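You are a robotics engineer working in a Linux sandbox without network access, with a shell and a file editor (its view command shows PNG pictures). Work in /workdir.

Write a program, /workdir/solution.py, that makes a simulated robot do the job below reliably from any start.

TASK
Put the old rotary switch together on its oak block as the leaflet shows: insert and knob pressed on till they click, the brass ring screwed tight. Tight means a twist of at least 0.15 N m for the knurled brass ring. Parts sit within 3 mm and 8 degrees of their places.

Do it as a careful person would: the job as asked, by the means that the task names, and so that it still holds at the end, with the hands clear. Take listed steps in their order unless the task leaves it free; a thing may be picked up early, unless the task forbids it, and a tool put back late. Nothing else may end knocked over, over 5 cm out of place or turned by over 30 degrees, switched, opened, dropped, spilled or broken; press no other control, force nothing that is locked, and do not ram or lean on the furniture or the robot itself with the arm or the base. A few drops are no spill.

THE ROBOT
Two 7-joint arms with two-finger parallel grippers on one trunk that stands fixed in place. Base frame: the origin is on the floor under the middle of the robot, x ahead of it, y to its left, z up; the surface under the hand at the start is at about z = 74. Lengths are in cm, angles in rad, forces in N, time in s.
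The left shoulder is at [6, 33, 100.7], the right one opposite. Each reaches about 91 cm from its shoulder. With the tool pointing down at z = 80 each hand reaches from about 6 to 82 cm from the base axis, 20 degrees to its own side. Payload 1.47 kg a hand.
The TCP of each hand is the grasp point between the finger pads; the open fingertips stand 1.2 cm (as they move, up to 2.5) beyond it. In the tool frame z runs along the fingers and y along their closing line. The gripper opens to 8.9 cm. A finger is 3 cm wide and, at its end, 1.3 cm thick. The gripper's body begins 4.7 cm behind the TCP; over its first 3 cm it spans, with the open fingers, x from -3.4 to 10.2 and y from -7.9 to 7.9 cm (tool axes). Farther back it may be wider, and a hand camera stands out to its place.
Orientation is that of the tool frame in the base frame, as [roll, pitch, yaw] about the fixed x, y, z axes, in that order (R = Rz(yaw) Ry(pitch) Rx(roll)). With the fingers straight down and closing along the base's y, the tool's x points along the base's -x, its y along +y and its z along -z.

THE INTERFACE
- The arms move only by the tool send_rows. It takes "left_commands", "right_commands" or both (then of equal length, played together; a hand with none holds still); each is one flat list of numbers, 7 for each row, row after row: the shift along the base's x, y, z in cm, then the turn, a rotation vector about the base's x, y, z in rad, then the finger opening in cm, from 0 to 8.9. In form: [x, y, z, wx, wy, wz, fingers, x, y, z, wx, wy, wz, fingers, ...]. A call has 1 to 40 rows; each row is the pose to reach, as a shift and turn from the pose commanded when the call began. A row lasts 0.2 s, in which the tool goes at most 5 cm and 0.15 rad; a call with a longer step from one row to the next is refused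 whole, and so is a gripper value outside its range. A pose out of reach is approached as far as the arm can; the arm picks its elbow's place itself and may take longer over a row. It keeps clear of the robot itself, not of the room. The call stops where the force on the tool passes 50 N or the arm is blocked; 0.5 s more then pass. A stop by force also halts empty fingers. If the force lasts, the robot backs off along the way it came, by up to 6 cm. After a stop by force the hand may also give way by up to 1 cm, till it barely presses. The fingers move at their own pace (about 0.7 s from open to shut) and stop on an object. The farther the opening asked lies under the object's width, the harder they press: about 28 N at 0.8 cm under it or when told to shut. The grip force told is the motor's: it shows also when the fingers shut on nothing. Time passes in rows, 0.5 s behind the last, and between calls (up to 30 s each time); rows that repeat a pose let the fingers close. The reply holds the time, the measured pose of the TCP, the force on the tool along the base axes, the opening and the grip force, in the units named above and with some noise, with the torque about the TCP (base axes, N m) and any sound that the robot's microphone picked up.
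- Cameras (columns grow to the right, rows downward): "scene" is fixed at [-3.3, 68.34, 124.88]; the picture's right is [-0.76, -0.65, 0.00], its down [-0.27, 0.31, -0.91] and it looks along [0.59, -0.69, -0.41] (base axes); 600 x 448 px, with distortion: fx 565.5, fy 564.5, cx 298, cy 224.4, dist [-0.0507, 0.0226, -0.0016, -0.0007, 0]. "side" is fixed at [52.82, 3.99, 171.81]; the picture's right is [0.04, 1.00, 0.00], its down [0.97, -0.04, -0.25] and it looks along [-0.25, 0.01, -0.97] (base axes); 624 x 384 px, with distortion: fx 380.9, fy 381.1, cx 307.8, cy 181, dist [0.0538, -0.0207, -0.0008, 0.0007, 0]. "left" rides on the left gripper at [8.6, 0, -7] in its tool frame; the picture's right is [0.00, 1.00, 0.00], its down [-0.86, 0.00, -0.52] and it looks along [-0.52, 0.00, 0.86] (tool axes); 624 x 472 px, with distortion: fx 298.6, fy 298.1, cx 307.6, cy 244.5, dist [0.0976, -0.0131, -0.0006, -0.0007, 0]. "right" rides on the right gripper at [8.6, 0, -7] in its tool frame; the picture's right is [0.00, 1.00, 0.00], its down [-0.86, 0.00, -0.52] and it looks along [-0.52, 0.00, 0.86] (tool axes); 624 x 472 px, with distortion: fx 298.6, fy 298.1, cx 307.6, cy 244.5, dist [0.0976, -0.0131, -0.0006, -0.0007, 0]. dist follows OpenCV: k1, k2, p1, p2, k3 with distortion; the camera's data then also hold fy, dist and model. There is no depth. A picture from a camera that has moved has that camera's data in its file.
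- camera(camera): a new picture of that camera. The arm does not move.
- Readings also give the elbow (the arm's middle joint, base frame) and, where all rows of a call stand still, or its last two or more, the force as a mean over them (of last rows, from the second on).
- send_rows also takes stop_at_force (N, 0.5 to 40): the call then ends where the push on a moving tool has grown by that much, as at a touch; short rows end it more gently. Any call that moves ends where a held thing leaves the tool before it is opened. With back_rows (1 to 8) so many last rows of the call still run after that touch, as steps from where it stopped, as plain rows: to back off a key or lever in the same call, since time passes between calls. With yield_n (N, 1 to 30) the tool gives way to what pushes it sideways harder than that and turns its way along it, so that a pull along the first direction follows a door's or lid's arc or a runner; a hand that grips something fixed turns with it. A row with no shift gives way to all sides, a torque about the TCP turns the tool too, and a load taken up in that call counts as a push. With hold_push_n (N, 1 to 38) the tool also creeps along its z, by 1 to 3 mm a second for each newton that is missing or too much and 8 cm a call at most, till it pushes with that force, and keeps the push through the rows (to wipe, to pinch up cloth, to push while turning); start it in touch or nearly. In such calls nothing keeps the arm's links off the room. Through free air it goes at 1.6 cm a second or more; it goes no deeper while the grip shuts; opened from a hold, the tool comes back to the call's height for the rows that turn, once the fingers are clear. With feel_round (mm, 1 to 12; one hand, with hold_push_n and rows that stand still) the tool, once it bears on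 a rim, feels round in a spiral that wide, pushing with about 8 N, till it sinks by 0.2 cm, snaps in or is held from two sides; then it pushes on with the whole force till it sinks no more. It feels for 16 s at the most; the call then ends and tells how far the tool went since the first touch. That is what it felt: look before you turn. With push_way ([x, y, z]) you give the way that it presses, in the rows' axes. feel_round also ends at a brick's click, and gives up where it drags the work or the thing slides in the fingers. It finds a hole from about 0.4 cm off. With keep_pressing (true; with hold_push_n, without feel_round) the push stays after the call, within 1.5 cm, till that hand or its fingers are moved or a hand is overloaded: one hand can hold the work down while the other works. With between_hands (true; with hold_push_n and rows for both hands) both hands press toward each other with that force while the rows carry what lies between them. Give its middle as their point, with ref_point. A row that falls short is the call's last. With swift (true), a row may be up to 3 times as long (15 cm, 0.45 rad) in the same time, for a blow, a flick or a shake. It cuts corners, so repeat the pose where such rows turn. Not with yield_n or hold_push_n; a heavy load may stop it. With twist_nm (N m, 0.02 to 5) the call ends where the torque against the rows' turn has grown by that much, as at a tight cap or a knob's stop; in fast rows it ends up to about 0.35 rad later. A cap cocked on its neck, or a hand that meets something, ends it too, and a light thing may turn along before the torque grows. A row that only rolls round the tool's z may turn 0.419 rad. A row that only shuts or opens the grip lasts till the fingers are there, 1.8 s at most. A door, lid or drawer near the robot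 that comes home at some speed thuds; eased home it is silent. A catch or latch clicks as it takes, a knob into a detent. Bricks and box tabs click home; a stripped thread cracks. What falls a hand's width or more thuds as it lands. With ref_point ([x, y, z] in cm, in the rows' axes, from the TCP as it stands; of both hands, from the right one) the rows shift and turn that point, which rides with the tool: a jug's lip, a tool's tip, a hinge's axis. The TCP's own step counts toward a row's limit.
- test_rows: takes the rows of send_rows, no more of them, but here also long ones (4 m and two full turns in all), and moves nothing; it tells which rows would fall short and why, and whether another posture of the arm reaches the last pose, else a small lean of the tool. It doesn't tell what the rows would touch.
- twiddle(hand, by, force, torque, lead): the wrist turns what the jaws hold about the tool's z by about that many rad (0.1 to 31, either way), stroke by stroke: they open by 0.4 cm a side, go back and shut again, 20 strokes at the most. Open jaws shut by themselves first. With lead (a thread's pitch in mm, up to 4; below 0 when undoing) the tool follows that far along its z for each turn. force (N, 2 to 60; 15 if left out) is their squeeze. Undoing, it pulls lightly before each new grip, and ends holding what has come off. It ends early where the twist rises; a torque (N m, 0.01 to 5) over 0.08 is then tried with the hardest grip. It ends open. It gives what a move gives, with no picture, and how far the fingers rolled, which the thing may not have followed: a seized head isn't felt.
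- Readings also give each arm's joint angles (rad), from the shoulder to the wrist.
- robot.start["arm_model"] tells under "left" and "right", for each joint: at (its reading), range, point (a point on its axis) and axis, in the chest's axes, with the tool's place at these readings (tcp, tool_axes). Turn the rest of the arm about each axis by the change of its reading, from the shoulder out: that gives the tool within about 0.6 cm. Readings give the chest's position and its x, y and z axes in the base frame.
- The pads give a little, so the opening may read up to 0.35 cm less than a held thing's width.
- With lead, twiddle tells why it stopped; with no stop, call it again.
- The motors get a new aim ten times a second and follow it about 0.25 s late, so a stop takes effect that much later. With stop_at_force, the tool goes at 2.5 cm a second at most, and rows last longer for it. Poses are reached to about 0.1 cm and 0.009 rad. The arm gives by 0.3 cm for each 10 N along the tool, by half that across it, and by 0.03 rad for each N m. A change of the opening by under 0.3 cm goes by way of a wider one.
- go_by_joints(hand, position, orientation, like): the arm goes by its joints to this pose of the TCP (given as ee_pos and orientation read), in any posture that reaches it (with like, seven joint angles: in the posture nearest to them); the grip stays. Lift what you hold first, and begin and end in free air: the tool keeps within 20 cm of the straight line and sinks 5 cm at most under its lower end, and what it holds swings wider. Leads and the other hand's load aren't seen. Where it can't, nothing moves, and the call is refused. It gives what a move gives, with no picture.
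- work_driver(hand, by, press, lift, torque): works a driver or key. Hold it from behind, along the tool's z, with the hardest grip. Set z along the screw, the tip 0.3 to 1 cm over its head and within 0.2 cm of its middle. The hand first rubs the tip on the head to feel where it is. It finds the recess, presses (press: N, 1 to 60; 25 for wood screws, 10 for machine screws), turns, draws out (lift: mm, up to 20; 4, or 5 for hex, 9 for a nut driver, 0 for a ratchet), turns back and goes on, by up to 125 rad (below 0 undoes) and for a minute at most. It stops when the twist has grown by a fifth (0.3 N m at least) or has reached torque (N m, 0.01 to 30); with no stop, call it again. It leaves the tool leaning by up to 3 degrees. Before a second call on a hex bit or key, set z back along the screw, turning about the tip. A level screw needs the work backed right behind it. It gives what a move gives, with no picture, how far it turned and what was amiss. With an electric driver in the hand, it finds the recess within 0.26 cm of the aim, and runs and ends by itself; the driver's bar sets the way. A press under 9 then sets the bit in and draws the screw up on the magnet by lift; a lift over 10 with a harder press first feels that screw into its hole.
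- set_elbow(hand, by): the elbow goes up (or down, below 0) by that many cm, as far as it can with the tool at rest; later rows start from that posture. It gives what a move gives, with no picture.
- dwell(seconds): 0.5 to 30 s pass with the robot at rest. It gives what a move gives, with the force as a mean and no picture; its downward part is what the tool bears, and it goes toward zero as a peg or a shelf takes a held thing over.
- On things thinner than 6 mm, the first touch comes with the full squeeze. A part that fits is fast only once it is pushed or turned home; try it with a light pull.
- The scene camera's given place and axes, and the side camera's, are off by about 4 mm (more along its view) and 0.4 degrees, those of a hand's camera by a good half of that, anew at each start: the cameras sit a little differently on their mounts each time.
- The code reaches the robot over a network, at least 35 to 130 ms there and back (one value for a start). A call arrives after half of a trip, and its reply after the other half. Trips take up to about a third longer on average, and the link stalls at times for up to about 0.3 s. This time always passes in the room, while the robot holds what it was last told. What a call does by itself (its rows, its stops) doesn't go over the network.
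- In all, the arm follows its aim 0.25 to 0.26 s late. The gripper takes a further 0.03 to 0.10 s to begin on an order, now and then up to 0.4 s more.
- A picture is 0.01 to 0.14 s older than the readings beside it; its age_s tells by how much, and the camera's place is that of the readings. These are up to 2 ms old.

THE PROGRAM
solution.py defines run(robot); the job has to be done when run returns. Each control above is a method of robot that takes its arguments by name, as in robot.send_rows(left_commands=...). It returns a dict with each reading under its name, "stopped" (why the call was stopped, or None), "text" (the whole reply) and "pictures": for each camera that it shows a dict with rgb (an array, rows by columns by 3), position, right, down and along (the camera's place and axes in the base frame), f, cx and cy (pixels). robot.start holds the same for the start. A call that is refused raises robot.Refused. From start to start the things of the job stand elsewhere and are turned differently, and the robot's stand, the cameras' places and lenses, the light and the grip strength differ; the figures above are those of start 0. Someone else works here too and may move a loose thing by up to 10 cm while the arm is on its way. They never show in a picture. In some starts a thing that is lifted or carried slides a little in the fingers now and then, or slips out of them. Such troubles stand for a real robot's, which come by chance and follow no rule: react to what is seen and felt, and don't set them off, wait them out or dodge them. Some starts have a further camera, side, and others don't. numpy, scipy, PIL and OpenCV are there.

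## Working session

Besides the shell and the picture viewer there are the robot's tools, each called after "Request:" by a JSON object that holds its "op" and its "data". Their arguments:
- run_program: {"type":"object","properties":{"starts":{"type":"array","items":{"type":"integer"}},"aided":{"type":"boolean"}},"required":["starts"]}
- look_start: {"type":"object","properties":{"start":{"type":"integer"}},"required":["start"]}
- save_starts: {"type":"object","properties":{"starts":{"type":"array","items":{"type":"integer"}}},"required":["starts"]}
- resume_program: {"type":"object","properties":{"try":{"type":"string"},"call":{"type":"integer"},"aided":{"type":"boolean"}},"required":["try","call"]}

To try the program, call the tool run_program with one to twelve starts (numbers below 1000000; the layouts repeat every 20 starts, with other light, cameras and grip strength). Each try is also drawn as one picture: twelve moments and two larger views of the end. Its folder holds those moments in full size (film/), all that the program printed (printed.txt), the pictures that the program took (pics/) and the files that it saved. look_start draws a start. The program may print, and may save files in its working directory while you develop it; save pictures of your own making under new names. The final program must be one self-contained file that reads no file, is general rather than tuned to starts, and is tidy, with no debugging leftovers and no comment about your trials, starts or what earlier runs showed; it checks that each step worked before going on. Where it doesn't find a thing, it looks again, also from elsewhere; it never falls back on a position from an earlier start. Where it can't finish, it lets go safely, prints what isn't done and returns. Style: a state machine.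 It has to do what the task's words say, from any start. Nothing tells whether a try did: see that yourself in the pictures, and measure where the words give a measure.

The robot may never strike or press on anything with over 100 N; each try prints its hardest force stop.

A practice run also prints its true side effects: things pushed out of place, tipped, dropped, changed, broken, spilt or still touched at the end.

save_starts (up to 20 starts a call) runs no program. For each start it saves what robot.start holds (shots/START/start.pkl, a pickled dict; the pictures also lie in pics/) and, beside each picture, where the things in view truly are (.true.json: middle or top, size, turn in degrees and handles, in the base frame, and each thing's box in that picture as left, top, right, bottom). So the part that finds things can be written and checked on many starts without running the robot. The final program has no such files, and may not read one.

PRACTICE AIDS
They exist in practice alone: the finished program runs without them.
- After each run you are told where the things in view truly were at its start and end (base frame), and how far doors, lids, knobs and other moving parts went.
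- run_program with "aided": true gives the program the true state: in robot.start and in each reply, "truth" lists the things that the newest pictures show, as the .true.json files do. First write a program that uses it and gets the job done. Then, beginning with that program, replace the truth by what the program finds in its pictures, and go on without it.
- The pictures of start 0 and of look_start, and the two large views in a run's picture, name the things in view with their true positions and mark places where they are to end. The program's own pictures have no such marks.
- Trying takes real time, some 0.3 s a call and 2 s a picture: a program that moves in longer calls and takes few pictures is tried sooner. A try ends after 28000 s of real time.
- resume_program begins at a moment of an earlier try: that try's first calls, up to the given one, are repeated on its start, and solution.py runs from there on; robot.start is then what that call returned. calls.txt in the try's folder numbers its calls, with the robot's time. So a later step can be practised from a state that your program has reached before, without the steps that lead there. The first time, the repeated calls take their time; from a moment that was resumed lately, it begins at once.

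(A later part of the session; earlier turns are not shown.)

```bash
cd /workdir && ls && cat src/a_geometry.py src/b_vision.py
```

```text
__pycache__
build.sh
core.py
dbg.py
dev.py
exp1.py
exp2.py
exp3.py
exp4.py
exp5.py
exp6.py
exp7.py
exp8.py
fit0.py
g0.py
lib0.py
log.py
mk.sh
mont.py
off.py
pics
pr.sh
runs
shots
sl.py
sol.py
solution.py
src
st.py
start0
t1.py
t2.py
t3.py
t4.py
t5.py
t6.py
t7.py
t8.py
t9.py
tmp
vv.py
"""Put the rotary switch together on its oak block: insert, cover, screw ring and wing knob.

Things are found in the hand cameras' pictures by their colours and then measured by fitting their outlines.
A state machine fetches one part after the other, seats it, and checks it by sound, force and sight.
Lengths are in cm, angles in rad, forces in N and torques in N m.
"""
import re
from collections import Counter, namedtuple
from enum import Enum, auto

import cv2
import numpy as np
from scipy.ndimage import gaussian_filter1d
from scipy.optimize import least_squares
from scipy.spatial import ConvexHull
from scipy.spatial.transform import Rotation

TABLE = 74.0
UP = np.array([0.0, 0.0, 1.0])
DOWN = np.diag([-1.0, 1.0, -1.0])


# ---------------------------------------------------------------- poses

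def rot(vector):
    return cv2.Rodrigues(np.asarray(vector, float))[0]


def rotvec(matrix):
    return Rotation.from_matrix(matrix).as_rotvec()


def wrap(angle, period=2 * np.pi):
    return (angle + period / 2) % period - period / 2


class Pose:
    def __init__(self, p=(0, 0, 0), R=np.eye(3)):
        self.p, self.R = np.array(p, float), np.array(R, float)

    def __matmul__(self, other):
        return Pose(self.p + self.R @ other.p, self.R @ other.R)

    def __call__(self, points):
        return np.asarray(points) @ self.R.T + self.p

    def inverse(self):
        return Pose(-self.R.T @ self.p, self.R.T)

    def shifted(self, by):
        return Pose(self.p + by, self.R)

    def at_height(self, z):
        return Pose([*self.p[:2], z], self.R)

    @property
    def yaw(self):
        return float(np.arctan2(-self.R[0, 1], self.R[1, 1]))

    @property
    def lean(self):
        return float(np.arcsin(np.clip(self.R[2, 0], -1, 1)))


def upright(p, yaw=0.0):
    return Pose(p, rot(UP * yaw))


def pointing_down(p, yaw, lean=0.0):
    """A tool pose; at yaw 0 the camera is on the robot's side, and a positive lean raises it."""
    return Pose(p, rot(UP * yaw) @ rot([0, lean, 0]) @ DOWN)


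# ---------------------------------------------------------------- shapes

# Hues as (log red/green, log green/blue), counted from the table's own hue.
HUES = {"table": (0, 0), "white": (0.10, -0.04), "cream": (0.15, 0.09), "oak": (0.40, 0.28), "brown": (0.36, 0.04),
        "brass": (0.29, 0.47), "blue": (-0.4, -0.6)}
COLOUR = {name: index for index, name in enumerate([*HUES, "unknown"])}


def lathe(profile, x=0.0, facets=48):
    a = np.arange(facets) * 2 * np.pi / facets
    return np.vstack([np.c_[x + r * np.cos(a), r * np.sin(a), np.full(facets, z)] for r, z in profile])


def box(xs, ys, zs):
    return np.array([[x, y, z] for x in xs for y in ys for z in zs], float)


class Piece:
    """A convex piece of a thing, or the flat mouth of a hole. Only traced pieces have an exact outline."""

    def __init__(self, points, colour="unknown", traced=True, solid=True):
        self.points, self.colour, self.traced, self.solid = points, COLOUR[colour], traced, solid
        self.planes = np.unique(ConvexHull(points).equations.round(6), axis=0) if solid else None

    def distance(self, points):
        return (points @ self.planes[:, :3].T + self.planes[:, 3]).max(1)

    def hides(self, eye, points):
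        a = self.planes[:, :3] @ eye + self.planes[:, 3] + 0.012
        b = (points - eye) @ self.planes[:, :3].T
        t = -a / np.where(abs(b) < 1e-9, 1e-9, b)
        return np.where(b < 0, t, 0).max(1) < np.minimum(np.where(b >= 0, t, 1).min(1), 0.995)


def hole(radius, z, x=0.0):
    return Piece(lathe([(radius, z)], x, 32), solid=False)


def block_shape():
    """The origin lies under the switch's axis, and x runs toward the cable's end."""
    body = np.vstack([box((-3.4, 11.8), (-2.77, 2.77), (0.13, 1.87)), box((-3.27, 11.67), (-2.9, 2.9), (0.13, 1.87)),
                      box((-3.27, 11.67), (-2.77, 2.77), (0, 2.0))])
    pin = [(0.19, 2.0), (0.19, 2.8), (0.15, 2.98), (0.06, 3.1)]
    return [Piece(body, "oak"), hole(0.49, 2.0), Piece(box((3.9, 12.0), (-0.5, 0.5), (2.0, 3.0)), "white", False),
            *(Piece(lathe(pin, x, 12), "brass") for x in (-1.5, 1.5))]


def insert_shape():
    blade = np.vstack([box((-0.35, 0.35), (-0.14, 0.14), (3.62, 4.7)), box((-0.23, 0.23), (-0.04, 0.04), (4.89,))])
    return [Piece(lathe([(2.25, 0), (2.3, 0.05), (2.3, 1.53), (2.25, 1.58)]), "white"),
            hole(0.228, 1.58, -1.51), hole(0.228, 1.58, 1.51), Piece(lathe([(1.1, 1.58), (1.1, 2.3)]), "white", False),
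            Piece(lathe([(0.69, 2.3), (0.69, 3.62)]), "brass"), Piece(blade, "white")]


def cover_shape():
    dome = [(1.5 + 1.13 * np.cos(t), 1.42 + 1.28 * np.sin(t)) for t in np.linspace(0, np.pi / 2, 7)]
    return [Piece(lathe([(2.7, 0)] + dome), "brown"), hole(0.748, 2.7)]


def ring_shape():
    return [Piece(lathe([(1.24, 0), (1.297, 0.06), (1.297, 0.84), (1.24, 0.9)]), "brass"), hole(0.728, 0.9)]


def knob_shape():
    side = [(1.42, 0.6, 0.08), (2.0, 1.3, 0.08), (2.0, 2.09, -0.08), (1.6, 2.49, -0.08)]
    wing = [box((-x, x), (-0.42, 0.42), (z,)) for x, z, _ in side]
    wing += [box((0.08 - x, x - 0.08), (-0.5, 0.5), (z + inward,)) for x, z, inward in side]
    return [Piece(lathe([(1.09, 0), (1.09, 0.58), (0.7, 1.0)]), "cream"), Piece(np.vstack(wing), "cream")]


SHAPES = {"block": block_shape(), "insert": insert_shape(), "cover": cover_shape(), "ring": ring_shape(),
          "knob": knob_shape()}


# Grip width and the fingertips' height over the part's foot; the foot's height over the table where it meets the
# switch, where it comes to rest, and where it ends; whether it is keyed, so that it fits two ways only and clicks.
Part = namedtuple("Part", "width tip entry rest seat keyed")
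PARTS = {"insert": Part(4.6, 0.35, 3.1, 2.0, 2.0, True), "cover": Part(5.3, 0.35, 6.9, 2.0, 2.0, False),
         "ring": Part(2.55, 0.2, 6.9, 5.3, 4.7, False), "knob": Part(1.0, 1.0, 6.9, 5.7, 5.7, True)}


def fingertip(opening):
    """How far the fingertips stand beyond the TCP."""
    return np.sqrt(5.5 ** 2 - (opening / 2 - 0.9) ** 2) - 3.0


def finger_shape(opening):
    pieces, tip, inner = [], fingertip(opening), opening / 2
    for s in (-1, 1):
        pad = box((-1.6, 1.6), (s * (inner - 0.08), s * (inner + 1.5)), (tip - 5.5, tip + 0.1))
        link = np.vstack([box((-2, 2), (s * inner, s * (inner + 3.4)), (tip - 6, tip - 4.4)),
                          box((-2, 2), (s * 1.0, s * 6.0), (-6,))])
        pieces += [Piece(pad, traced=False), Piece(link, traced=False)]
    return pieces


def hand_balls(opening):
    """Balls (x, y, z, radius) that enclose the gripper, its camera and the wrist."""
    y, tip = opening / 2, fingertip(opening)
    half = [(-0.8, y + 0.65, tip - 0.6, 0.9), (0.8, y + 0.65, tip - 0.6, 0.9), (0, y + 1.3, -2.8, 1.9),
            (0, 7, -6.2, 2.1), (0, 2.2, -7.5, 3.4), (0, 1.8, -12, 3.8)]
    middle = [(9, 0, -7.9, 2.3), (5.5, 0, -10.5, 1.3), (-4.4, 0, -9.7, 2.2), (0, 0, -17, 4.2), (0, 0, -23, 5.5)]
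    return np.vstack([half, np.multiply(half, (1, -1, 1, 1)), middle])


# ---------------------------------------------------------------- pictures

CELL = 0.25
CORNER = np.array([14.0, -66.0])
GRID = np.stack(np.meshgrid(np.arange(280), np.arange(500), indexing="ij"), -1) * CELL + CORNER


def paint(canvas, outline, value):
    cv2.fillConvexPoly(canvas, cv2.convexHull(np.round(np.clip(outline, -2000, 2000) * 8).astype(np.int32)),
                       int(value), shift=3)


def disc(radius):
    return cv2.getStructuringElement(cv2.MORPH_ELLIPSE, (2 * round(radius) + 1,) * 2)


class View:
    """One picture of a hand's camera, with each pixel's colour class."""

    def __init__(self, picture, hand, tool, opening):
        self.hand, self.tool, self.fingers = hand, tool, finger_shape(opening)
        self.f = np.array([picture["f"], picture.get("fy", picture["f"])])
        self.centre = np.array([picture["cx"], picture["cy"]])
        self.dist = np.array(picture.get("dist", np.zeros(5)), float)
        rgb = picture["rgb"].astype(np.float32)
        r, g, b = rgb.transpose(2, 0, 1)
        self.channels = np.dstack([(r + g + b) / 3, 2 * (r - g), g - b])
        self.colours = self.classify(rgb)

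    def classify(self, rgb):
        covered = np.zeros(rgb.shape[:2], np.uint8)
        for piece in self.fingers:
            paint(covered, self.project(self.tool(piece.points)), 1)
        r, g, b = np.log(cv2.GaussianBlur(rgb, (0, 0), 1.0) + 6).transpose(2, 0, 1)
        hue = np.dstack([r - g, g - b])
        sample = hue[covered == 0][::7]
        sample = sample[abs(sample[:, 0] - np.percentile(sample[:, 0], 20)) < 0.03]
        hue -= np.median(sample, axis=0)
        colours = np.argmin([((hue - known) ** 2).sum(2) for known in HUES.values()], axis=0).astype(np.uint8)
        colours[cv2.dilate(covered, disc(3)) > 0] = COLOUR["unknown"]
        return colours

    @property
    def camera(self):
        return self.tool @ self.hand.mount

    def pixels(self, local):
        x, y = (local[:, :2] / np.maximum(local[:, 2:], 0.1)).T
        k1, k2, p1, p2, k3 = self.dist
        r2 = np.minimum(x * x + y * y, 3.0)
        s = 1 + r2 * (k1 + r2 * (k2 + r2 * k3))
        bent = np.c_[x * s + 2 * p1 * x * y + p2 * (r2 + 2 * x * x), y * s + p1 * (r2 + 2 * y * y) + 2 * p2 * x * y]
        return bent * self.f + self.centre

    def project(self, points):
        return self.pixels(self.camera.inverse()(np.atleast_2d(points)))

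    def inside(self, uv, margin=4):
        size = np.array(self.colours.shape[::-1])
        return ((uv > margin) & (uv < size - 1 - margin)).all(1)

    def reaches(self, point, span):
        """Shrinking search widths in pixels, from a span in cm at this point."""
        width = span * self.f[0] / np.linalg.norm(point - self.camera.p)
        return np.geomspace(np.clip(width, 4, 16), 2, 5).round()

    def plan(self, height):
        """The colours as if seen from straight above, at this height over the table."""
        points = np.c_[GRID.reshape(-1, 2), np.full(GRID[..., 0].size, TABLE + height)]
        uv = np.clip(self.project(points), -9, 2000).reshape(GRID.shape).astype(np.float32)
        return cv2.remap(self.colours, uv, None, cv2.INTER_NEAREST, borderValue=COLOUR["unknown"])

    def hidden(self, points, bodies, own=None):
        out = np.zeros(len(points), bool)
        for pieces, pose in [(self.fingers, self.tool)] + [(SHAPES[n], p) for n, p in bodies.items()]:
            back = pose.inverse()
            eye, local = back(self.camera.p), back(points)
            for piece in pieces:
                if piece.solid and piece is not own:
                    out |= piece.hides(eye, local)
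        return out

    def outline(self, name, bodies, step=2.5):
        """The visible points of a thing's outline: in its own frame, in the picture, and their normals there."""
        pose, found = bodies[name], []
        to_camera = self.camera.inverse() @ pose
        for piece in SHAPES[name]:
            if not piece.traced:
                continue
            local = to_camera(piece.points)
            flat = (local[:, :2] / np.maximum(local[:, 2:], 0.1) * self.f).astype(np.float32)
            a = cv2.convexHull(flat, returnPoints=False).ravel()
            b = np.roll(a, -1)
            length = np.linalg.norm(flat[b] - flat[a], axis=1)
            run = np.r_[0, np.cumsum(length)]
            at = np.arange(0.5, min(run[-1], 3000), step)
            k = np.searchsorted(run, at, "right") - 1
            along = piece.points[b[k]] - piece.points[a[k]]
            points = piece.points[a[k]] + along * ((at - run[k]) / length[k])[:, None]
            along /= np.linalg.norm(along, axis=1, keepdims=True)
            found.append(np.c_[points, along][~self.hidden(pose(points), bodies, piece)])
        points, along = np.hsplit(np.vstack(found), 2)
        uv = self.pixels(to_camera(points))
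        t = self.pixels(to_camera(points + 0.01 * along)) - uv
        t /= np.linalg.norm(t, axis=1, keepdims=True) + 1e-9
        keep = self.inside(uv)
        return points[keep], uv[keep], np.c_[t[:, 1], -t[:, 0]][keep]

    def edges(self, uv, normal, reach):
        """How far along its normal each point is from the picture's nearest strong edge, and whether there is one."""
        s = np.arange(-reach - 2, reach + 2.01, 0.5)
        across = uv[:, None] + s[:, None] * normal[:, None]
        side = np.c_[-normal[:, 1], normal[:, 0]][:, None]
        profile = sum(cv2.remap(self.channels, (across + k * side).astype(np.float32), None, cv2.INTER_CUBIC,
                                borderMode=cv2.BORDER_REPLICATE) for k in (-1, 0, 1)) / 3
        slope = 2 * np.linalg.norm(gaussian_filter1d(profile, 1.2, axis=1, order=1), axis=2)
        peak = np.zeros(slope.shape, bool)
        peak[:, 4:-4] = (slope[:, 4:-4] >= slope[:, 3:-5]) & (slope[:, 4:-4] > slope[:, 5:-3])
        score = np.where(peak, slope * np.exp(-0.5 * (s / reach) ** 2), 0)
        i, row = np.clip(score.argmax(1), 1, len(s) - 2), np.arange(len(uv))
        a, b, c = slope[row, i - 1], slope[row, i], slope[row, i + 1]
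        return s[i] + 0.25 * (a - c) / np.minimum(a - 2 * b + c, -1e-6), score.max(1) > 3

    def agreement(self, names, bodies):
        """How well these things' visible area has their colours, with table round it; 0 if too little shows."""
        unknown = COLOUR["unknown"]
        drawn, whole = np.full(self.colours.shape, unknown, np.uint8), 0.0
        solid, others = np.zeros_like(drawn), np.zeros_like(drawn)
        for name, pose in ((name, bodies[name]) for name in SHAPES if name in bodies):
            for piece in SHAPES[name]:
                uv = self.project(pose(piece.points))
                if name in names:
                    paint(drawn, uv, piece.colour)
                    paint(solid, uv, 1)
                    whole = max(whole, cv2.contourArea(cv2.convexHull(uv.astype(np.float32))))
                elif pose.p[2] > bodies[names[0]].p[2] + 1:
                    paint(others, uv, 1)
        visible = (self.colours != unknown) & (others == 0)
        shown = visible & (drawn != unknown)
        rim = visible & (cv2.dilate(solid, disc(8)) > cv2.dilate(solid, disc(4)))
        if shown.sum() < max(30, 0.4 * whole) or not rim.any():
            return 0.0
        inner = KINSHIP[drawn[shown], self.colours[shown]].mean()
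        if bodies[names[0]].p[2] > TABLE + 1:
            return inner
        return min(inner, (self.colours[rim] == COLOUR["table"]).mean() + 0.2)

    def sample(self, points, bodies):
        """The mean brightness, redness and yellowness at those of the points that show; not a number if none does."""
        uv = self.project(points)
        uv = uv[self.inside(uv) & ~self.hidden(points + 0.1 * UP, bodies)]
        if not len(uv):
            return np.full(3, np.nan)
        return cv2.remap(self.channels, uv[None].astype(np.float32), None, cv2.INTER_LINEAR)[0].mean(0)


def kinship():
    """How well a seen colour class stands for an expected one."""
    table = np.eye(len(COLOUR), dtype=np.float32)
    for a, b in (("white", "cream"), ("oak", "brass"), ("oak", "brown")):
        table[COLOUR[a], COLOUR[b]] = table[COLOUR[b], COLOUR[a]] = 0.4
    table[COLOUR["oak"], COLOUR["brown"]] = 0.9
    return table


KINSHIP = kinship()

# How freely a fit may shift along and turn about x, y and z.
LEVEL = (1.0, 1.0, 1e-4, 1e-4, 1e-4, 0.5)
ROUGHLY_LEVEL = (1.0, 1.0, 0.2, 1e-4, 1e-4, 0.5)
STACKED = (0.05, 0.05, 1.0, 1e-4, 1e-4, 0.3)
IN_HAND = (0.5, 0.05, 1.0, 0.01, 0.1, 0.1)


def fit(views, names, bodies, span, freedom=LEVEL, axes=np.eye(3), calibrate=False):
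    """Move the named bodies as one until their outlines lie on the pictures' edges, sought within span.

    Returns the bodies and the share of the outline that found an edge; the share near the axis must keep up with it.
    With calibrate the camera's mount is fitted too.
    """
    bodies, hand = dict(bodies), views[0].hand
    prior = 1 / np.r_[freedom, [0.4] * 3, [0.006] * 3][:12 if calibrate else 6] ** 2
    moved = np.zeros(len(prior))
    for reach in views[0].reaches(bodies[names[0]].p, span):
        matches, central = [], []
        for view in views:
            for name in names:
                points, uv, normal = view.outline(name, bodies)
                if len(points):
                    offset, seen = view.edges(uv, normal, reach)
                    matches.append((view, name, points[seen], (uv + offset[:, None] * normal)[seen], normal[seen]))
                    central += [np.c_[np.linalg.norm(points[:, :2], axis=1) < 2.75, seen]]
        if sum(len(match[2]) for match in matches) < 12:
            return bodies, 0.0
        for _ in range(3):
            pivot, rows, errors = bodies[names[0]].p, [], []
            for view, name, points, target, normal in matches:
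                camera, world = view.camera, bodies[name](points)
                local = camera.inverse()(world)
                uv = view.pixels(local)
                g = np.stack([((view.pixels(local + e) - uv) * normal).sum(1) for e in np.eye(3) * 1e-4], 1) / 1e-4
                w = g @ camera.R.T
                rows.append(np.c_[w @ axes, np.cross(world - pivot, w) @ axes, -g, np.cross(g, local)])
                errors.append(((uv - target) * normal).sum(1))
            J, error = np.vstack(rows)[:, :len(prior)], np.concatenate(errors)
            weight = 1 / (1 + (error / max(0.4, reach / 5)) ** 2)
            normal_matrix = J.T @ (J * weight[:, None]) + np.diag(prior)
            step = -np.linalg.solve(normal_matrix, J.T @ (weight * error) + prior * moved)
            moved += step
            turn = rot(axes @ step[3:6])
            motion = Pose(pivot + axes @ step[:3] - turn @ pivot, turn)
            bodies.update({name: motion @ bodies[name] for name in names})
            if calibrate:
                hand.mount = hand.mount @ Pose(step[6:9], rot(step[9:]))
    central, matched = np.vstack(central).T
    matched[matched] = abs(error) < 1.5
    return bodies, float(min(matched.mean(), matched[central].mean() + 0.25 if central.sum() > 30 else 1))


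def candidates(plan, group, yaws, count=3):
    """Places (x, y, yaw) where the plan has the colours of a group of bodies, with bare table round them."""
    reach = max(np.linalg.norm(pose(piece.points)[:, :2], axis=1).max() for n, pose in group.items() for piece in SHAPES[n])
    half, unknown = int((reach + 2) / CELL), COLOUR["unknown"]
    likeness = KINSHIP[:, plan]
    best, best_yaw = np.zeros(plan.shape, np.float32), np.zeros(plan.shape)
    for yaw in yaws:
        drawn, solid = np.full((2 * half + 1,) * 2, unknown, np.uint8), np.zeros((2 * half + 1,) * 2, np.uint8)
        for name, pose in group.items():
            for piece in SHAPES[name]:
                outline = (upright([0, 0, 0], yaw) @ pose)(piece.points)[:, 1::-1] / CELL + half
                paint(drawn, outline, piece.colour)
                paint(solid, outline, 1)
        rim = (cv2.dilate(solid, disc(1.75 / CELL)) - cv2.dilate(solid, disc(0.75 / CELL))).astype(np.float32)
        inner = sum(cv2.filter2D(likeness[c], -1, (drawn == c).astype(np.float32))
                    for c in np.unique(drawn) if c != unknown) / (drawn != unknown).sum()
        around = likeness[COLOUR["table"]] + 0.4 * likeness[unknown]
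        score = inner * cv2.filter2D(around, -1, rim / rim.sum())
        best_yaw[score > best] = yaw
        best = np.maximum(best, score)
    found = []
    while len(found) < count and best.max() > 0.2:
        cell = np.unravel_index(best.argmax(), best.shape)
        found.append((*GRID[cell], best_yaw[cell]))
        best[np.linalg.norm(GRID - GRID[cell], axis=2) < min(reach, 3)] = 0
    return found
```

```bash
cd /workdir && cat src/c_scene.py src/d_hand.py
```

```text
# ---------------------------------------------------------------- what is known of the table

TALLEST = 27.5
HALF_WIDTH = 55.0
LEAN_BACK = np.array([0.4, 0.0, 0.0])


def turn_to_holes(view, insert):
    """Turn the insert so that its holes lie on dark spots in white, with the brass terminals between them."""
    holes, terminals = box((-1.51, 1.51), (0,), (1.58,)), box((0,), (-1.55, 1.55), (1.9,))
    beside = box((-1.42, 1.42), (-0.52, 0.52), (1.58,))

    def likeness(pose):
        dark, white, brass = (view.sample(pose(points), {"insert": pose}) for points in (holes, beside, terminals))
        return np.nan_to_num(white[0] - dark[0] + 2 * (brass[2] - dark[2]), nan=-np.inf)

    return max((upright(insert.p, yaw) for yaw in np.arange(0, np.pi, 0.05)), key=likeness)


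def lacks_hole(view, bodies):
    """Whether the place of the bare block's dark hole shows plain wood, as when the block is seen wrong way round."""
    hole_, wood = (view.sample(bodies["block"](points), bodies)[0]
                   for points in (box((-0.15, 0.15), (-0.15, 0.15), (2,)), box((-1, 0, 1), (-1.6, 1.6), (2,))))
    return hole_ > 0.4 * wood


class Scene:
    """Where the things were last seen, which of them are on the block, and where the table is bare."""

    def __init__(self):
        self.bodies, self.stack, self.missing = {}, ["block"], set(SHAPES)
        self.bare = np.zeros(GRID.shape[:2], bool)
        self.room = np.zeros(self.bare.shape, np.float32)

    @property
    def present(self):
        return {name: pose for name, pose in self.bodies.items() if name not in self.missing or name in self.stack}

    def on_axis(self, height):
        return self.bodies["block"].shifted(UP * height)

    def put_on(self, name, height):
        self.bodies[name] = self.on_axis(height)
        self.missing.discard(name)
        self.stack += [name] * (name not in self.stack)

    def note_table(self, view):
        """Extend the map of the distance to anything tall or unseen; small islands on the table are low things."""
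        self.bare |= view.plan(0) == COLOUR["table"]
        near_edge = GRID[..., 0] < 30
        blocked = cv2.morphologyEx((~self.bare & ~near_edge).astype(np.uint8), cv2.MORPH_OPEN, disc(5.5 / CELL))
        blocked |= cv2.dilate(blocked, disc(1.5 / CELL)) & ~self.bare
        outside, inside = (cv2.distanceTransform(area, cv2.DIST_L2, 5) for area in (1 - blocked, blocked))
        self.room = (outside - inside) * CELL

    def room_at(self, points):
        cells = np.clip(np.round((points[..., :2] - CORNER) / CELL).astype(int), 0, np.array(self.bare.shape) - 1)
        return self.room[cells[..., 0], cells[..., 1]]

    def headroom(self, tool, opening):
        """The hand's distance from tall things and walls. The leaflet leans back, so there is more room higher up."""
        balls = hand_balls(opening)
        centres, radii = tool(balls[:, :3]), balls[:, 3]
        heights = centres[:, 2] - TABLE
        beside = self.room_at(centres - np.outer(heights, LEAN_BACK))
        return float((np.minimum(np.maximum(beside, heights - TALLEST), HALF_WIDTH - abs(centres[:, 1])) - radii).min())

    def clearance(self, tool, opening, but=()):
        """The hand's distance from tall things and from the block and the parts."""
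        balls = hand_balls(opening)
        gaps = [(piece.distance((pose.inverse() @ tool)(balls[:, :3])) - balls[:, 3]).min()
                for name, pose in self.present.items() if name not in but for piece in SHAPES[name] if piece.solid]
        return min([self.headroom(tool, opening) - 1, *gaps])

    def group(self, name):
        return self.stack if name == "block" else [name]

    def judge(self, view, name, guess, span, freedom=None):
        """Fit a thing from a guess and rate the result by its edges and its colours."""
        names = self.group(name)
        rough = name == "block" and not view.hand.calibrated
        freedom = freedom or (ROUGHLY_LEVEL if rough else LEVEL)
        bodies, quality = fit([view], names, {**self.present, **guess}, span, freedom)
        if name == "insert" and quality > 0.5:
            bodies[name] = turn_to_holes(view, bodies[name])
            bodies, quality = fit([view], names, bodies, 0.15, freedom)
        if names == ["block"] and lacks_hole(view, bodies):
            quality /= 2
        score = float(min(quality, view.agreement(names, bodies) + 0.1))
        sunk = UP * (TABLE - bodies[name].p[2]) * rough
        return score, {n: bodies[n].shifted(sunk) for n in names}

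    def accept(self, name, results, least):
        score, bodies = max(results, key=lambda result: result[0], default=(0.0, {}))
        if score > least:
            self.bodies.update(bodies)
            self.missing.discard(name)
        return score > least

    def follow(self, view, name, span=0.7, carried=()):
        """Measure a thing near its last place. Returns whether it is there."""
        guess = dict(carried, **{n: self.bodies[n] for n in self.group(name)})
        return self.accept(name, [self.judge(view, name, guess, span)], 0.55)

    def search(self, view, name):
        """Look for a thing on the table in the whole picture. Returns whether it was found."""
        group, yaws, turns = {name: Pose()}, [0.0], [0.0]
        if name == "block":
            middle = upright([-4.2, 0, 0])
            group = {n: middle @ self.bodies[name].inverse() @ self.bodies[n] for n in self.stack[1:]}
            group, yaws, turns = {name: middle, **group}, np.arange(0, np.pi, 0.1), [0, np.pi]
        elif name == "knob":
            yaws, turns = np.arange(0, np.pi, 0.26), [0, -0.5, 0.5]
        results = []
        for x, y, yaw in candidates(view.plan(1.0 if name == "ring" else 1.7), group, yaws):
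            for turn in turns:
                guess = {n: upright([x, y, TABLE], yaw + turn) @ pose for n, pose in group.items()}
                results.append(self.judge(view, name, guess, 1.0))
            if max(score for score, _ in results) > 0.85:
                break
        return self.accept(name, [result for result in results if not self.inside_block(name, result[1][name])], 0.7)

    def inside_block(self, name, pose):
        if name == "block" or "block" in self.missing:
            return False
        return SHAPES["block"][0].distance(self.bodies["block"].inverse()([pose.p + UP]))[0] < 0.5

    def search_stack(self, view, name):
        """Look for a part on the switch's axis, between its entry and its rest. Returns whether it is there."""
        heights = np.linspace(PARTS[name].rest, PARTS[name].entry, 4)
        results = [self.judge(view, name, {name: self.on_axis(height)}, 0.4, STACKED) for height in heights]
        return self.accept(name, results, 0.6)


# ---------------------------------------------------------------- the arms

CRUISE = TABLE + 12
ABOVE_ALL = TABLE + 31
WRIST_RANGE = 2.85
GIVE = np.array([0.015, 0.015, 0.03])


class Setback(Exception):
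    """A step did not go as planned."""


class Hand:
    """One arm with its gripper and its camera. The aim is the commanded pose, which the readings show with some play."""

    def __init__(self, robot, name, scene, sounds):
        self.robot, self.name, self.scene, self.sounds, self.reading = robot, name, scene, sounds, robot.start
        self.side = 1 if name == "left" else -1
        self.model = robot.start["arm_model"][name]
        self.chest = Pose(robot.start["chest position"], np.transpose(robot.start["chest axes"]))
        self.shoulder = self.chest(self.model["point"][0])
        self.aim, self.asked = self.pose, min(8.9, self.opening)
        picture = robot.start["pictures"][name]
        axes = Rotation.from_matrix(np.c_[picture["right"], picture["down"], picture["along"]]).as_matrix()
        self.mount, self.calibrated = self.pose.inverse() @ Pose(picture["position"], axes), False

    def read(self, what):
        return np.array(self.reading[f"{self.name}_{what}"], float)

    @property
    def pose(self):
        return Pose(self.read("ee_pos"), Rotation.from_euler("xyz", self.read("orientation")).as_matrix())

    @property
    def opening(self):
        return float(self.read("opening"))

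    @property
    def push(self):
        return float(self.read("contact_force")[2])

    @property
    def twist(self):
        return float(self.read("wrist_torque")[2])

    def holds(self, width):
        return self.asked < width - 0.5 and abs(self.opening - width) < 0.4

    def distance(self, p):
        return float(np.linalg.norm((p - self.shoulder)[:2]))

    def bearing(self, p):
        return float(np.arctan2(p[1] - self.shoulder[1], p[0] - self.shoulder[0]))

    def wrist(self, pose):
        """The last joint's angle for a pose: 0 with the camera facing back from beyond the hand."""
        return wrap(pose.yaw - self.bearing(pose.p) - np.pi)

    def posed(self, p, wrist, lean=0.0):
        return pointing_down(p, self.bearing(p) + np.pi + wrist, lean)

    def viewing(self, spot, wrist, lean, distance):
        """The pose whose camera has a spot in the middle of its picture."""
        pose = self.posed(spot, wrist, lean)
        return pose.shifted(spot - pose(self.mount([0, 0, distance])))

    @property
    def parking(self):
        return self.posed([*self.shoulder[:2] + (20, 6 * self.side), ABOVE_ALL], 0.0)

    def reaches(self, pose):
        joint = pose([0, 0, -24.7])
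        stretch = np.hypot(self.distance(joint) - 7.6, joint[2] - self.shoulder[2])
        from_other_hand = np.linalg.norm(pose.p[:2] - self.parking.p[:2] * (1, -1))
        return stretch < 62 and self.distance(joint) > 17 and self.distance(pose(self.mount.p)) > 13 \
            and from_other_hand > 19 and abs(self.wrist(pose)) < WRIST_RANGE

    def look(self):
        return View(self.robot.camera(camera=self.name)["pictures"][self.name], self, self.pose, self.opening)

    def note(self, reply):
        """Take in a reply. Returns whether a stop came that was asked for; any other stop is a setback."""
        self.reading, stop = reply, reply["stopped"]
        for line in reply["text"].splitlines():
            if line.startswith("heard"):
                self.sounds.update(re.findall(r"[a-z]+", line))
        if stop:
            self.aim = self.pose.shifted(-GIVE * self.read("contact_force"))
            if "asked" not in stop:
                raise Setback(stop)
        return bool(stop)

    def send(self, rows, **options):
        """Play rows of a shift and a turn each. Returns whether a touch or a twist ended them early."""
        flat = [float(value) for row in rows for value in (*row, self.asked)]
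        if self.note(self.robot.send_rows(**{self.name + "_commands": flat}, **options)):
            return True
        aim = Pose(self.aim.p + rows[-1][:3], rot(rows[-1][3:]) @ self.aim.R)
        gap = self.pose.p - GIVE * self.read("contact_force") - aim.p
        share = 1.0 if "hold_push_n" in options or np.linalg.norm(gap) > 0.6 else 0.4
        self.aim = Pose(aim.p + share * gap, rot(share * rotvec(self.pose.R @ aim.R.T)) @ aim.R)
        return False

    def move(self, goal, step=3.0, **options):
        """A short straight move."""
        whole = np.r_[goal.p - self.aim.p, rotvec(goal.R @ self.aim.R.T)]
        count = min(int(max(np.linalg.norm(whole[:3]) / step, np.linalg.norm(whole[3:]) / 0.13)) + 1, 38)
        return self.send([whole * min(1, k / count) for k in range(1, count + 3)], **options)

    def rise(self, z, step=3.0):
        if self.aim.p[2] < z - 0.3:
            self.move(self.aim.at_height(z), step)

    def roll(self, angle, step=0.4, **options):
        count = int(abs(angle) / step) + 1
        return self.send([np.r_[0, 0, 0, UP * angle * min(1, k / count)] for k in range(1, count + 3)], **options)

    def press(self, force):
        self.send([np.zeros(6)] * 5, hold_push_n=force)

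    def settle(self, goal, within):
        """The arm lands a little differently each time: ask for the pose until it is near enough."""
        for _ in range(8):
            if np.linalg.norm((goal.p - self.pose.p)[:2]) < within:
                break
            self.move(goal)

    def grip(self, opening):
        self.asked = max(opening, 0.0)
        self.send([np.zeros(6)] * 2)

    def stations(self, corners, spacing):
        """Poses at most this far apart along corners that are given as (x, y, z, wrist, lean)."""
        poses = []
        for a, b in zip(corners, corners[1:]):
            count = int(np.ceil(np.linalg.norm((b - a) * (1, 1, 1, 6, 25)) / spacing))
            poses += [self.posed(c[:3], *c[3:]) for c in np.linspace(a, b, count + 1)[1:]]
        return poses

    def travel(self, goal):
        """Go up, across and down on the lowest clear way; the wrist turns under way, or else first or last."""
        joint = self.side * self.read("joint angles")[6]
        ways = []
        for level in np.linspace(CRUISE, ABOVE_ALL, 4):
            start, end = (pose.at_height(max(pose.p[2], level)) for pose in (self.aim, goal))
            a = np.r_[start.p, joint + wrap(self.wrist(start) - joint), start.lean]
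            b = np.r_[end.p, self.wrist(end), end.lean]
            if self.reaches(end):
                ways += [[a, b], [a, np.r_[a[:3], b[3:]], b], [a, np.r_[b[:3], a[3:]], b]]
        if not ways:
            raise Setback("out of reach")
        way = max(ways, key=lambda corners: min([2.5] + [self.scene.headroom(pose, self.opening)
                                                         for pose in self.stations(corners, 2)]))
        self.rise(way[0][2])
        for pose in self.stations(way, 13):
            self.swing(pose)
        if goal.p[2] < self.aim.p[2] - 0.3:
            self.move(goal)

    def forward(self, joints):
        """The tool's pose at these joint angles."""
        pose = Pose(self.model["tcp"], np.transpose(self.model["tool_axes"]))
        for point, axis, turn in list(zip(self.model["point"], self.model["axis"], joints - self.model["at"]))[::-1]:
            pose = Pose(point, rot(np.multiply(axis, turn))) @ pose.shifted(-np.array(point))
        return self.chest @ pose

    def swing(self, pose):
        """Go to a pose by the joints, with the upper arm untwisted so that the elbow stays in."""
        def miss(joints):
            reached = self.forward(joints)
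            return np.r_[(reached.p - pose.p) / 30, rotvec(reached.R @ pose.R.T), joints[2]]

        guess = self.read("joint angles")
        guess[[0, 2, 4, 6]] = -self.side * self.bearing(pose.p), 0, 0, self.side * self.wrist(pose)
        self.note(self.robot.go_by_joints(hand=self.name, position=pose.p.tolist(),
                                          orientation=Rotation.from_matrix(pose.R).as_euler("xyz").tolist(),
                                          like=least_squares(miss, guess, method="lm").x.tolist()))
        self.aim = pose
```

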